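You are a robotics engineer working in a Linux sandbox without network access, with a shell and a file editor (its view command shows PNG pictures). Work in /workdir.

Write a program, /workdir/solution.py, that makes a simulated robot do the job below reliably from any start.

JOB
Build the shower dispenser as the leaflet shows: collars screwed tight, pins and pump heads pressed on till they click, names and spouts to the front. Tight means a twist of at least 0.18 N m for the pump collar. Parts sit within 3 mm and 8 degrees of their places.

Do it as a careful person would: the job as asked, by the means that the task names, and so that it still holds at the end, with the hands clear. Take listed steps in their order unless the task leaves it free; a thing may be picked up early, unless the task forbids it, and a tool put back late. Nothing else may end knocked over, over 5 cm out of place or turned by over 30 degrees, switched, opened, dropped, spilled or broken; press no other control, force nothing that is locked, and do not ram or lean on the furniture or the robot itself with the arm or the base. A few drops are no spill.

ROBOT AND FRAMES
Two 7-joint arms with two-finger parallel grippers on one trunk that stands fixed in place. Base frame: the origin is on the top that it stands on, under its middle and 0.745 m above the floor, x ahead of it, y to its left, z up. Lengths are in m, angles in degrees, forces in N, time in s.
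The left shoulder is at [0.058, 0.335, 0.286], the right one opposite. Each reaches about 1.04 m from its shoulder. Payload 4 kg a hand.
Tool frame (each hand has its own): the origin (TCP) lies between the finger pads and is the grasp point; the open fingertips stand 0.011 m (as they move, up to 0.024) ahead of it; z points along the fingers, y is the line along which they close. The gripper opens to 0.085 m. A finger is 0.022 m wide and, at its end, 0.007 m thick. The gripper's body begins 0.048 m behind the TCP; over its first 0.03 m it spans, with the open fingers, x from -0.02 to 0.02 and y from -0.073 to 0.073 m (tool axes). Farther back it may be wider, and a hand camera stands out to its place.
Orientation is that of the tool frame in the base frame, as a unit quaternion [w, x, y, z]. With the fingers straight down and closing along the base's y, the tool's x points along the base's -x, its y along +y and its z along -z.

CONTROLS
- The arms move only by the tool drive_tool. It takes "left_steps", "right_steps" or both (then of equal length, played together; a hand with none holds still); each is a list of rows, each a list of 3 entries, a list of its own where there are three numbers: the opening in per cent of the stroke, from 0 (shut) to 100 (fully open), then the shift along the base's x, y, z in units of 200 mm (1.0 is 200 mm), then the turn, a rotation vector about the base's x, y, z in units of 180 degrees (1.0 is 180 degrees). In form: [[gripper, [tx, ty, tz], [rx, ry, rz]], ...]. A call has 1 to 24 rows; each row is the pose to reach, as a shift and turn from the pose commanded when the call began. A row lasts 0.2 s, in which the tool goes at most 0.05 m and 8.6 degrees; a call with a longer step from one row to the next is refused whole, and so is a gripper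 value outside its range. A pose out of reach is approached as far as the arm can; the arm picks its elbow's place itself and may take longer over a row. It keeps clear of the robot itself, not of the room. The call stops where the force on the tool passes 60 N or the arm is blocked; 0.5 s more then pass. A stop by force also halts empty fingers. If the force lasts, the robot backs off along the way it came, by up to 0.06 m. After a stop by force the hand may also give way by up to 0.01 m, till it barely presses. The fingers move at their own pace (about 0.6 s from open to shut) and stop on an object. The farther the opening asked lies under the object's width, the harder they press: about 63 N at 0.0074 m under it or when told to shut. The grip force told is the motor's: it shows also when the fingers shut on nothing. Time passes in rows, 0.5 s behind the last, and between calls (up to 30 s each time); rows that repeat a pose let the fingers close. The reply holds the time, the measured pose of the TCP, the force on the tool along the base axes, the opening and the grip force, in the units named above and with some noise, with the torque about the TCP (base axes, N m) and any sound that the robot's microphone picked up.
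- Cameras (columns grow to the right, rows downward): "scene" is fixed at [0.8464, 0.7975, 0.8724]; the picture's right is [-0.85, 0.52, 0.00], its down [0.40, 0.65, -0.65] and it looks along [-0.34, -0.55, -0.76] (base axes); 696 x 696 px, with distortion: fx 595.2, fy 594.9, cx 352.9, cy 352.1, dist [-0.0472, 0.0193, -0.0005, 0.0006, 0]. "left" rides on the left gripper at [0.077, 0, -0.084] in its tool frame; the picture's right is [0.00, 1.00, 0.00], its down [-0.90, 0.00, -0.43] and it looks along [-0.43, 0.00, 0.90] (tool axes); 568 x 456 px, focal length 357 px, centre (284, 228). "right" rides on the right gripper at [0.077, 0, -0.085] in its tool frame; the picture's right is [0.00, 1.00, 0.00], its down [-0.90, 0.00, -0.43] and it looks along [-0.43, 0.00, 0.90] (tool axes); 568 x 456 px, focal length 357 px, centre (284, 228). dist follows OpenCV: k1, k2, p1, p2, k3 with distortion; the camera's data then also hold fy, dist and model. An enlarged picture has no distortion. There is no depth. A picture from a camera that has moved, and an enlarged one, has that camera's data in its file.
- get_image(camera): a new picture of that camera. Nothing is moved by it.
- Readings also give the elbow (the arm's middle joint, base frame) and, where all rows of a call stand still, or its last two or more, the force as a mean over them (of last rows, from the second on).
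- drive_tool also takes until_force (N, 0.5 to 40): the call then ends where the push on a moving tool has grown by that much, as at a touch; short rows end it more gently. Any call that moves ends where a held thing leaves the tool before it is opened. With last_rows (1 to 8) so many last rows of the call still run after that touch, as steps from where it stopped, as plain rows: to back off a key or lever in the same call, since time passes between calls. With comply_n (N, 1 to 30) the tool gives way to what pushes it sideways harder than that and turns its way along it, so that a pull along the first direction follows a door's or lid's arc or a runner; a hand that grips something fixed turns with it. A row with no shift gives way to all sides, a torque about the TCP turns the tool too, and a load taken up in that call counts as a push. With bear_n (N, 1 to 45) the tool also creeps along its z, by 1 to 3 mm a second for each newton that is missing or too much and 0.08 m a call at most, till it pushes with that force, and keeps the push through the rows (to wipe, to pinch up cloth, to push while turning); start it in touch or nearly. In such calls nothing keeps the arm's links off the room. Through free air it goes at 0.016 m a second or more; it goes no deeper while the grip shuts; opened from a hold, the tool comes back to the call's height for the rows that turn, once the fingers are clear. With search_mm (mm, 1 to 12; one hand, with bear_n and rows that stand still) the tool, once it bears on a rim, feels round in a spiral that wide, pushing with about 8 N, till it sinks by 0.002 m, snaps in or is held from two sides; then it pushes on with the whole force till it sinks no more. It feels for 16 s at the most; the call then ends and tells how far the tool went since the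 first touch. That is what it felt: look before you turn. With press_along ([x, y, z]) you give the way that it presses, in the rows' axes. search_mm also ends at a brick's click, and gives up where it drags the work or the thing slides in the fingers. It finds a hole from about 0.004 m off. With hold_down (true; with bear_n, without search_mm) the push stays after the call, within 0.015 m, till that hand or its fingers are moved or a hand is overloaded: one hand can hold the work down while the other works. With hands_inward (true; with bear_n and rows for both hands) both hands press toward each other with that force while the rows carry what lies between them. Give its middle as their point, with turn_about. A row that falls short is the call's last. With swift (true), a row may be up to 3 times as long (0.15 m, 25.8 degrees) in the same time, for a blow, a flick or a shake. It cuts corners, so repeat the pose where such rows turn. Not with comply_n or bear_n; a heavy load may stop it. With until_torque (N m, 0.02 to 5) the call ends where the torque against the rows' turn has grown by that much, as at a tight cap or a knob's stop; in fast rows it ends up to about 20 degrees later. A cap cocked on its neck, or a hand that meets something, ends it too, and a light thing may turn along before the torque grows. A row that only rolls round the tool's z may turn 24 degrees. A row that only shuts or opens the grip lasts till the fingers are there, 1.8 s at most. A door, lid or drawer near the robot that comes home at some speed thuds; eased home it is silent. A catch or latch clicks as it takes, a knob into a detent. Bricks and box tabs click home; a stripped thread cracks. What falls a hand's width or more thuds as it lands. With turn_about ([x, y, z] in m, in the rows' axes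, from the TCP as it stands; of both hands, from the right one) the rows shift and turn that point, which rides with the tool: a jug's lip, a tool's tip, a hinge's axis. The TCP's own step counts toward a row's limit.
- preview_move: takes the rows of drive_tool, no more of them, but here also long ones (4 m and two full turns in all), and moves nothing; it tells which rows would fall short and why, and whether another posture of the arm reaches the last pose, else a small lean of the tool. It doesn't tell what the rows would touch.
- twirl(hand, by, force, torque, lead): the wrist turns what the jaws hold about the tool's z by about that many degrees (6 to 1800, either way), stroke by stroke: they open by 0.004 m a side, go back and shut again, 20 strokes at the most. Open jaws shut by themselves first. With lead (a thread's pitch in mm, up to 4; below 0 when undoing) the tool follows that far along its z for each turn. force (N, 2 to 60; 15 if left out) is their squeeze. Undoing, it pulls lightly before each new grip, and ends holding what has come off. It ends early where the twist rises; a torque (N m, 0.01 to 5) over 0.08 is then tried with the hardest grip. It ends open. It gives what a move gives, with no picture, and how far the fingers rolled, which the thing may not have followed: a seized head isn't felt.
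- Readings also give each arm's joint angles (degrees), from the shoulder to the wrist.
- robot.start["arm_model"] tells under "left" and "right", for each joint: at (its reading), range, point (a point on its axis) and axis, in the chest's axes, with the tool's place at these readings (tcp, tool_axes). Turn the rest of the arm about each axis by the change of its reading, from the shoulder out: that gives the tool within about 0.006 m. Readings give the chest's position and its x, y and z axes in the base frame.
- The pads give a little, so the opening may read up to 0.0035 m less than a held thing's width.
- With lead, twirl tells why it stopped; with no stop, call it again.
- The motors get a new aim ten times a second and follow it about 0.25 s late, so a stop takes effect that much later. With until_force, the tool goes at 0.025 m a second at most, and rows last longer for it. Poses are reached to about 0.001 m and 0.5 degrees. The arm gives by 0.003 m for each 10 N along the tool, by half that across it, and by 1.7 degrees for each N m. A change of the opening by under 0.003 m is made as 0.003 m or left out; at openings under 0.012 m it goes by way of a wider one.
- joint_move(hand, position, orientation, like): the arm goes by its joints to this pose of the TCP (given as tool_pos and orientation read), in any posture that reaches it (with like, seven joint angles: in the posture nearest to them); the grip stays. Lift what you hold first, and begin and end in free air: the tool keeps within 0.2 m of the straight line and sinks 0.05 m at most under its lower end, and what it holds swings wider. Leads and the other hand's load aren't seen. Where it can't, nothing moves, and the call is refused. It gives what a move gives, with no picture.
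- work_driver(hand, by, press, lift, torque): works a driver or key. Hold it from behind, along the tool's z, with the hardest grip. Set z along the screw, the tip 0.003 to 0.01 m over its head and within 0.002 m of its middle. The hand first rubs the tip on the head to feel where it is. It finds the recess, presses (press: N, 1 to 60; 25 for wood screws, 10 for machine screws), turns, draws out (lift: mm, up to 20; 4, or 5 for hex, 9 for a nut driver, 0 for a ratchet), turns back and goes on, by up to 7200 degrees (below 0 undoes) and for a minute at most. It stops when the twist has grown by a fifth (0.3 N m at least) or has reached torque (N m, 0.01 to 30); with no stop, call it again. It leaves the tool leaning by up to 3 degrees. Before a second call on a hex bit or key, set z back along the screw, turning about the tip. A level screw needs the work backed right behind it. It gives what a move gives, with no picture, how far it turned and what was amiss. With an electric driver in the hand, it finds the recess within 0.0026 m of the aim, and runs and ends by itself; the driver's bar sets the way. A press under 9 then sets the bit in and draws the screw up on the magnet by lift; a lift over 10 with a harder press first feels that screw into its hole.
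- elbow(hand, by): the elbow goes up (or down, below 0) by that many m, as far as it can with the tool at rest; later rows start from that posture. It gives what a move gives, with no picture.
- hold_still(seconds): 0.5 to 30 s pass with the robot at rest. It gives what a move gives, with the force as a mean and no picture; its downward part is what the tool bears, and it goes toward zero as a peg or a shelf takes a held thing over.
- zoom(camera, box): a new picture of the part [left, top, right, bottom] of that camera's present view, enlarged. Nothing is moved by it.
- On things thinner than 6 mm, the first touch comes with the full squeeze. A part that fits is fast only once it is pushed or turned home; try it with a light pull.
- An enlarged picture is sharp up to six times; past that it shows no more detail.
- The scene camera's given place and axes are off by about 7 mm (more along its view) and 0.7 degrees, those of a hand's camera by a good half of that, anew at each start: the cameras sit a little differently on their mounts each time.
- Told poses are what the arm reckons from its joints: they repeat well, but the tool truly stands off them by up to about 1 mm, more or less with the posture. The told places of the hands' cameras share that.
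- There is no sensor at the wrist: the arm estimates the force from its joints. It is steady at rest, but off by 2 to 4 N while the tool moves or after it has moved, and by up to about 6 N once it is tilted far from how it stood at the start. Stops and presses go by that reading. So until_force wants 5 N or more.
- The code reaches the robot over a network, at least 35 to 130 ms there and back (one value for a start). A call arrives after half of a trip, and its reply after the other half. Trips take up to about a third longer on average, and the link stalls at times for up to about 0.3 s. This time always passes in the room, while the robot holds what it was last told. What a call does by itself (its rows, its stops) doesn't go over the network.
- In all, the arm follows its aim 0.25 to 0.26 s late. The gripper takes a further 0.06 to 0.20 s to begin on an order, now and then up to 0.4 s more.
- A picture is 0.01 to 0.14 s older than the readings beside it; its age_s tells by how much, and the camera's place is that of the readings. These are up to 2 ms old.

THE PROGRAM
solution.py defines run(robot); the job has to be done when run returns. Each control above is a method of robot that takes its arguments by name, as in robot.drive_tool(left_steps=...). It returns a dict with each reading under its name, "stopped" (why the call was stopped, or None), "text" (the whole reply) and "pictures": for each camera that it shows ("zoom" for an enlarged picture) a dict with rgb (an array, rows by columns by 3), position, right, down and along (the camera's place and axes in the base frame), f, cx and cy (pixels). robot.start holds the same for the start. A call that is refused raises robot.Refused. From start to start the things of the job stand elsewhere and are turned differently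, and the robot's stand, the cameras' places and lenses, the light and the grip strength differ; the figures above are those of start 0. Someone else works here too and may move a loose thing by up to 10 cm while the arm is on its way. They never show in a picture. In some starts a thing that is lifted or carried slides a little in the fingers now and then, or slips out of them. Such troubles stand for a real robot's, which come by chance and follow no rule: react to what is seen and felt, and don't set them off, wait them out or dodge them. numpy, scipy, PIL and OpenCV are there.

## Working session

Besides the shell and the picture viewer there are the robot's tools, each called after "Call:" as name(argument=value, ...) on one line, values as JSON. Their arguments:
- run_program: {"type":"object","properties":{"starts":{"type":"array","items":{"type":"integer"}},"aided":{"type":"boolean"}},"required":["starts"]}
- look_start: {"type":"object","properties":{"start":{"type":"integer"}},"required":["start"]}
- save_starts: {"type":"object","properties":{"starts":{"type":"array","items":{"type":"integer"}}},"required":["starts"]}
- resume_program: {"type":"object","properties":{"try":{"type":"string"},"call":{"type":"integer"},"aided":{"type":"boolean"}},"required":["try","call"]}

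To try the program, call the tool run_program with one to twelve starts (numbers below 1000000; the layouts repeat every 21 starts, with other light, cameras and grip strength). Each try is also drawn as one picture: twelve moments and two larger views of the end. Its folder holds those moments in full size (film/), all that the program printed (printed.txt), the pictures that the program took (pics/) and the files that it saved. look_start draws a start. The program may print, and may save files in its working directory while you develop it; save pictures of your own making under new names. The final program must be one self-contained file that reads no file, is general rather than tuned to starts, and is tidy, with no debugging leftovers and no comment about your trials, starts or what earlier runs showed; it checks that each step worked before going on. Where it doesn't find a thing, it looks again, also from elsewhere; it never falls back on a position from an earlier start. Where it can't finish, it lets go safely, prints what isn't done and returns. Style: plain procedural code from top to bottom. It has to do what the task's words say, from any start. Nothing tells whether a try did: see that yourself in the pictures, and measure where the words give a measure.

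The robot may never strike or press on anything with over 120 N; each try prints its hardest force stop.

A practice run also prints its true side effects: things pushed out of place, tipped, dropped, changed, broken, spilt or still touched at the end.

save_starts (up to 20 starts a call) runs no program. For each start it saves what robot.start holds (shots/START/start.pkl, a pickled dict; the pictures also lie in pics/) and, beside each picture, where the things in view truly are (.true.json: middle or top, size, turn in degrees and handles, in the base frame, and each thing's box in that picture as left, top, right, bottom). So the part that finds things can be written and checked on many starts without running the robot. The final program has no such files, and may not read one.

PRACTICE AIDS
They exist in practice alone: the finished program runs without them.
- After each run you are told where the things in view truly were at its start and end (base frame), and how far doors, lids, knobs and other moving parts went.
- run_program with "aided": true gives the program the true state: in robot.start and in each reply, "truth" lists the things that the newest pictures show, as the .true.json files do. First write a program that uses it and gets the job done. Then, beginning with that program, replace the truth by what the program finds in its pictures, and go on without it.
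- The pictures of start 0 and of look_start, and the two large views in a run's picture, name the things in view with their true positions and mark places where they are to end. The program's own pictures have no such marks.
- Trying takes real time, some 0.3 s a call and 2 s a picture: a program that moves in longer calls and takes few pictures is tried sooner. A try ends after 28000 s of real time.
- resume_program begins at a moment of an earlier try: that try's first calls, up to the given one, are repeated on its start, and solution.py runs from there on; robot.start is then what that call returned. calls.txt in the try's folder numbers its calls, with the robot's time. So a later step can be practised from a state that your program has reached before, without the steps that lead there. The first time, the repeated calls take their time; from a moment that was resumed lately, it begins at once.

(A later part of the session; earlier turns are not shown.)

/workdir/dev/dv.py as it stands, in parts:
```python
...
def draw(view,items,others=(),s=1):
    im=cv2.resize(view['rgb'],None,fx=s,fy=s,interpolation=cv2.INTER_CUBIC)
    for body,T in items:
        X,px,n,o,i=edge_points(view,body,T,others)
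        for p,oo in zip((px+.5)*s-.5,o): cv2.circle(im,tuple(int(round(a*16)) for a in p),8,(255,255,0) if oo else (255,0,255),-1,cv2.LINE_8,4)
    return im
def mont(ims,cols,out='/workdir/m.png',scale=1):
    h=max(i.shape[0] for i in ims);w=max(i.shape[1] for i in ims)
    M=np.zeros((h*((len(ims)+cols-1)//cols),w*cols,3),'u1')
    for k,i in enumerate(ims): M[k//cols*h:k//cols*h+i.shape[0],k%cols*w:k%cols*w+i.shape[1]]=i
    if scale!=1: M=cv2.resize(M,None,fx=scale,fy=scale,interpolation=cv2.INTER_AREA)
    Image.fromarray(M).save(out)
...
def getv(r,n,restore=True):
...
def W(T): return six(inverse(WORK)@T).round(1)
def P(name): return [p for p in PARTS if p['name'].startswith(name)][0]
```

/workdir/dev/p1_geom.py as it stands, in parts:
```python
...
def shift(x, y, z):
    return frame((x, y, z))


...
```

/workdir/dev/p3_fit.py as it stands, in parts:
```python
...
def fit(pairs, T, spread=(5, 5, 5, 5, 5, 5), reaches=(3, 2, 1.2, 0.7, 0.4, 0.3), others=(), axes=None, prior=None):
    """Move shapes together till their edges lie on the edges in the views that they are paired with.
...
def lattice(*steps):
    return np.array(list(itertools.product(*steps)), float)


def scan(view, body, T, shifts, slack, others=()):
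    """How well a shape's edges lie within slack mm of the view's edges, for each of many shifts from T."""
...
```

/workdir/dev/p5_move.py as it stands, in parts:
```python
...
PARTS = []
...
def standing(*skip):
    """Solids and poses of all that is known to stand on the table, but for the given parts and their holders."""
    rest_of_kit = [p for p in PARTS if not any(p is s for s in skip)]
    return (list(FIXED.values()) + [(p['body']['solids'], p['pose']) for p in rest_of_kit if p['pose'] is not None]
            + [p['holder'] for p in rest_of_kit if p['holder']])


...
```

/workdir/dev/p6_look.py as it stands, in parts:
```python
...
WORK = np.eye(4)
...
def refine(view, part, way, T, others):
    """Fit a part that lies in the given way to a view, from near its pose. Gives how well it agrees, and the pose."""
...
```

```bash
cd /workdir; cat runs/016_start6/log.txt | grep -v -E 'set_opening|travel.*True|choose_goal.*True|sight_place' | cut -c1-330
```

```text
 390  537.0    snap left #1 f508
 391  537.0    snap left #2 f548
 391  537.0    look_in_hand pump of the green bottle left -> True cpu0.0
 391  537.0    base W[-0.1 -0.2  0.1  0.1 -0.4 -0. ]
 394  545.3   short 1.314261479354883
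 397  548.9  put pump of the green bottle {hand:left,across:12,goal:{entry:96,drop:12,lean:61,pose:W[  0. -62. 110.   0.   0.   0.],way:None},height:0.00} -> True cpu0.4
 399  550.0  snap left #3 f440
 400  550.0  snap left #4 f810
 400  550.0  base W[ 0.1 -0.  -0.2 -0.1  0.2  0.1]
 400  550.0  measure W[ -0.6 -62.5 110.4   0.3  -0.4  -0. ] W[ 0.1 -0.  -0.2 -0.1  0.2  0.1] (0.9675866261269283, 0.5560747663551402)
 400  550.0  plan pump of the orange bottle ('left', '2.0', 28.0, 'W[ -35.   257.2  126.  -180.     0.   -45. ]', 'W[   0.    0.  138.  180.    0. -120.]', '0.0', False) cpu0.4
 404  556.0   snap left #5 f740
 404  556.0  inspect pump of the orange bottle left -> True cpu0.1
 404  556.0  plan pump of the orange bottle ('left', '2.0', 28.0, 'W[-34.7 256.7 126.  180.    0.2 -44.3]', 'W[  0.   0. 138. 180.   0. -90.]', '0.0', False) cpu0.3
 409  563.5  take pump of the orange bottle leg -> True cpu0.0
 413  567.9    snap left #6 f515
 414  567.9    snap left #7 f588
 414  567.9    look_in_hand pump of the orange bottle left -> True cpu0.0
 414  567.9    base W[ 0.2 -0.1 -0.4 -0.1  0.   0.1]
 417  576.2   short 1.6285172792447042
 420  580.1  put pump of the orange bottle leg -> True cpu0.5
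 422  581.2  snap left #8 f446
 423  581.2  snap left #9 f930
 423  581.2  base W[ 0.4 -0.3 -0.  -0.   0.1 -0. ]
 423  581.2  measure W[ -0.3  -0.2 111.6   0.1  -0.1  -0. ] W[ 0.4 -0.3 -0.  -0.   0.1 -0. ] (0.9578292284693036, 0.5601851851851852)
 423  581.2  plan pump of the blue bottle ('left', '2.0', 28.0, 'W[-34.9 339.4 126.  180.    0.  -45.1]', 'W[ -0.  62. 138. 180.   0. -90.]', '0.0', False) cpu0.3
 427  586.8   snap left #10 f743
 427  586.8  inspect pump of the blue bottle left -> True cpu0.1
 427  586.8  plan pump of the blue bottle ('left', '2.0', 28.0, 'W[-34.8 338.7 126.  180.    0.1 -45.3]', 'W[ -0.  62. 138. 180.   0. -90.]', '0.0', False) cpu0.3
 432  594.7  take pump of the blue bottle leg -> True cpu0.0
 436  599.0    snap left #11 f638
 437  599.0    snap left #12 f586
 437  599.0    look_in_hand pump of the blue bottle left -> True cpu0.0
 437  599.0    base W[ 0.1 -0.4  0.  -0.1  0.1  0.1]
 440  607.4   short 1.1954033518466076
 443  610.9  put pump of the blue bottle leg -> True cpu0.5
 445  612.0  snap left #13 f551
 446  612.0  snap left #14 f939
 446  612.0  base W[ 0.1 -0.  -0.1 -0.   0.  -0. ]
 446  612.0  measure W[  0.1  61.5 111.3   0.1  -0.   -0. ] W[ 0.1 -0.  -0.1 -0.   0.  -0. ] (0.9217109531164169, 0.568075117370892)
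 446  612.0  plan collar of the green bottle ('left', '2.6', 45.0, 'W[ 30.  257.3  27.4 180.    0.  -44.7]', 'W[   0.   -62.   122.4  180.     0.  -120. ]', '0.0', False) cpu0.4
 451  618.8   snap left #15 f838
 451  618.8  inspect collar of the green bottle left -> True cpu0.1
 451  618.8  plan collar of the green bottle ('left', '2.6', 45.0, 'W[ 30.2 256.7  27.5 180.    0.  -44.4]', 'W[  0.  -62.  122.4 180.    0.  -90. ]', '0.0', False) cpu0.2
 456  626.1  take collar of the green bottle leg -> True cpu0.0
 460  630.9   snap left #16 f466
 461  630.9   snap left #17 f783
 461  630.9   look_in_hand collar of the green bottle left -> True cpu0.0
 461  630.9   base W[ 0.3  0.3 -0.5  0.1  0.   0. ]
 461  630.9  W[ -0.5 -62.  122.  180.    0.  -90. ] W[-234.5 -359.8   15.6 -180.     0.   -45. ]
 463  636.3  ## drive_tool {'stopped': 'stopped in row 14 (left hand): the force on the tool changed by as much as was asked; the commanded pose now l', 'stopped in row 14 (left hand)': "the force on the tool changed by as much as was asked; the commanded pose now lies on the row's line, as far a"} [-2.1, 0.1, 0.8] 0.0301 57.6
 463  636.3  feel  [ -0.17 -62.22 129.  ] aim [ -0.17 -62.22 129.  ] [-2.1, 0.1, 0.8] [0.14, -0.4, 0.12] 0.0301 57.6
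 464  653.6  ## drive_tool {'the left tool went since the first touch': [0.0022, 0.0013, 0.0001]} [-3.6, -1.5, 7.5] 0.0301 57.9
 464  653.6  feel  [  0.68 -59.68 128.8 ] aim [ -0.17 -62.22 129.  ] [-3.6, -1.5, 7.5] [-0.13, -0.15, -0.01] 0.0301 57.9
 464  653.6  left joints allow a turn about the tool's z of: [140.0, -330.0] | the left tool went since the first touch: [0.0022, 0.0013, 0.0001]
 466  654.7  snap left #18 f592
 467  688.4  ## twirl {'fingers rolled': 360.0, 'strokes': 4} [-0.5, -0.6, -0.5] 0.0445 0.1
 467  688.4  feel  [ -0.03 -61.09 126.4 ] aim [  0.68 -59.68 128.8 ] [-0.5, -0.6, -0.5] [0.05, -0.24, 0.05] 0.0445 0.1
 467  688.4  fingers rolled: 360.0 | strokes: 4
 469  689.5  snap left #19 f588
 470  721.9  ## twirl {'fingers rolled': 360.0, 'strokes': 4} [-0.7, -1.5, -0.4] 0.0448 0.0
 470  721.9  feel  [  0.11 -61.8  125.2 ] aim [ -0.03 -61.09 126.4 ] [-0.7, -1.5, -0.4] [0.23, -0.22, -0.1] 0.0448 0.0
 470  721.9  fingers rolled: 360.0 | strokes: 4
 472  723.0  snap left #20 f579
 473  734.8  ## twirl {'stopped': 'the twist at the wrist rose to the torque asked for', 'fingers rolled': 3.0, 'strokes': 2} [-2.1, -0.1, 0.5] 0.0448 0.1
 473  734.8  feel  [  0.54 -61.94 125.  ] aim [  0.11 -61.8  125.2 ] [-2.1, -0.1, 0.5] [-0.08, -0.24, 0.05] 0.0448 0.1
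 473  734.8  fingers rolled: 3.0 | strokes: 2 | stopped: the twist at the wrist rose to the torque asked for
 475  735.9  snap left #21 f525
 479  739.2  snap left #22 f432
 480  739.2  snap left #23 f1017
 480  739.2  base W[ 0.2  0.2 -0.  -0.1 -0.1 -0.2]
 480  739.2  measure W[  0.1 -62.6  96.1   0.9   0.   -0.1] W[ 0.2  0.2 -0.  -0.1 -0.1 -0.2] (0.9193754591115703, 0.8963963963963963)
 480  739.2  plan head of the green bottle ('left', '2.8', 42.0, 'W[ 111.9  179.3   27.6 -180.     0.    -5.2]', 'W[   0.   -62.   159.6 -180.     0.  -150. ]', '0.0', False) cpu0.2
 485  747.2   snap left #24 f591
 485  747.2  inspect head of the green bottle left -> True cpu0.1
 485  747.2  plan head of the green bottle ('left', '2.8', 42.0, 'W[112.1 178.9  27.7 180.   -0.   -5.4]', 'W[   0.   -62.   159.6 -180.     0.  -150. ]', '0.0', False) cpu0.2
 490  754.0  take head of the green bottle leg -> True cpu0.0
 493  761.5   snap left #25 f469
 494  761.5   snap left #26 f584
 494  761.5   look_in_hand head of the green bottle left -> True cpu0.0
 494  761.5   base W[ 0.1  0.2 -0.3  0.  -0.  -0.1]
 494  761.5  W[   0.6  -61.9  159.2 -179.9   -0.4 -149.7] W[-234.7 -360.    15.5 -179.7    0.3 -104.6]
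 495  763.3  feel  [  0.96 -62.22 175.4 ] aim [  0.56 -61.89 175.15] [-0.8, -0.2, 0.2] [-0.04, -0.08, 0.12] 0.0256 52.1
 496  764.3  feel 12 [  0.25 -61.8  171.  ] aim [  0.56 -61.89 171.15] [-0.7, 0.2, 0.0] [-0.08, -0.18, 0.07] 0.0256 51.6
 497  765.4  feel 10 [  0.32 -61.58 169.  ] aim [  0.56 -61.89 169.15] [-0.6, 0.5, 1.5] [-0.1, -0.2, 0.05] 0.0256 51.3
 498  766.2  feel 8 [  0.47 -61.58 168.5 ] aim [  0.56 -61.89 167.15] [-1.2, 0.9, 4.4] [-0.1, -0.2, 0.07] 0.0256 51.6
 499  767.1  feel 6 [  0.82 -61.8  168.3 ] aim [  0.56 -61.89 165.15] [-1.2, 1.3, 6.7] [-0.13, -0.17, 0.04] 0.0256 52.2
 500  767.9  feel 4 [  0.96 -62.08 167.3 ] aim [  0.56 -61.89 163.15] [-1.3, 1.9, 9.9] [-0.1, -0.2, 0.04] 0.0256 52.0
 501  768.7  feel 2 [  1.17 -62.15 166.8 ] aim [  0.56 -61.89 161.15] [-1.6, 2.7, 11.7] [-0.16, -0.21, -0.04] 0.0256 52.2
 502  769.5  feel 0 [  1.74 -61.73 165.6 ] aim [  0.56 -61.89 159.15] [-2.0, 2.5, 14.8] [-0.06, -0.12, -0.04] 0.0256 51.7
 503  770.4  feel -2 [  1.88 -61.87 165.5 ] aim [  0.56 -61.89 157.15] [-1.8, 2.9, 15.8] [-0.06, -0.1, -0.03] 0.0256 51.6
 504  771.2  feel -4 [  2.09 -61.94 165.2 ] aim [  0.56 -61.89 155.15] [-2.5, 3.9, 19.2] [-0.11, -0.09, -0.03] 0.0256 52.3
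 505  772.0  feel -6 [  2.09 -61.8  164.8 ] aim [  0.56 -61.89 153.15] [-3.2, 4.0, 23.0] [-0.12, -0.06, -0.06] 0.0256 51.8
 506  772.9  feel -8 [  2.52 -61.94 164.3 ] aim [  0.56 -61.89 151.15] [-3.9, 4.6, 26.4] [-0.09, -0.08, -0.06] 0.0256 51.8
 507  773.7  feel -10 [  2.73 -61.87 164.1 ] aim [  0.56 -61.89 149.15] [-4.4, 4.8, 29.6] [-0.09, -0.09, -0.06] 0.0256 51.8
 508  774.5  ## drive_tool {'heard': 'snap'} [-3.4, 4.5, 25.1] 0.0256 52.0
 508  774.5  feel -12 [  2.52 -61.94 159.6 ] aim [  0.56 -61.89 147.15] [-3.4, 4.5, 25.1] [0.14, -0.22, 0.03] 0.0256 52.0
 509  775.3  feel  [  2.38 -61.8  159.7 ] aim [  2.52 -61.94 159.6 ] [-1.9, 1.2, 1.0] [0.04, -0.32, -0.02] 0.0256 52.1
 514  780.1  snap left #27 f510
 515  780.1  snap left #28 f754
 515  780.1  base W[ 0.   0.1 -0.2  0.   0.  -0.1]
 515  780.1  measure W[  0.2 -62.  133.3   1.    0.9   0.1] W[ 0.   0.1 -0.2  0.   0.  -0.1] (0.9216465828093615, 0.9565217391304348)
 518  789.8  snap scene #29 f2559
```

```bash
cd /workdir
cat > dev/a.py <<'E'
exec(open('/workdir/dev/dv.py').read())
ims=[]
for k in (18,19,20,21):
    v=getv('016_start6',k);p=P('collar of the green');T0=WORK@p['place']
    sh=lattice([-1,0,1],[-1,0,1],np.arange(-2,10,.5));s=scan(v,p['body'],T0,sh,.4);T=fit([(v,p['body'])],shift(*sh[s.argmax()])@T0,(1,1,2,1,1,1),(1,.7,.5,.3,.3))[0];print(k,W(T),W(v['tool']))
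    if k in(18,20): ims.append(draw(v,[(p['body'],T)]))
v=getv('016_start6',29);ims.append(v['rgb'][120:576,60:628])
for r,k in(('014_start6',42),('014_start0',45),('014_start0',49)):
    v=getv(r,k);getv(r,k+1);p=PARTS[1];T=p['pose'] if p['pose'] is not None else getv(r,k) and PARTS[1]['pose'];p=PARTS[1]
    s,T=refine(v,p,p['rests'][0],T,standing(p));print(s,W(T));ims.append(draw(v,[(p['body'],T)]))
mont(ims,3)
E
python dev/a.py
```

```text
18 [  0.7 -61.  102.3   0.1   0.   -0. ] [  0.7 -59.7 128.8 179.9  -0.8 -91.7]
19 [ -0.5 -62.7  99.4  -0.1   0.1  -0. ] [ -0.  -61.1 126.5 179.7  -0.5 -90.6]
20 [  0.6 -62.7  96.1   0.1   0.1  -0. ] [ -0.  -61.8 125.2 179.1  -0.5 -90.7]
21 [  0.1 -62.1  95.1   0.1   0.    0. ] [   0.5  -61.9  125.1  179.    -0.7 -103. ]
0.8143082812506085 [ 106.8 -259.9   -0.1    0.1    0.1 -180. ]
0.6899099616603406 [ 135.3 -275.6   -0.     0.    -0.    -0.4]
0.8325508754443148 [58.2  0.3  9.5  0.5  2.1 -0.1]
```

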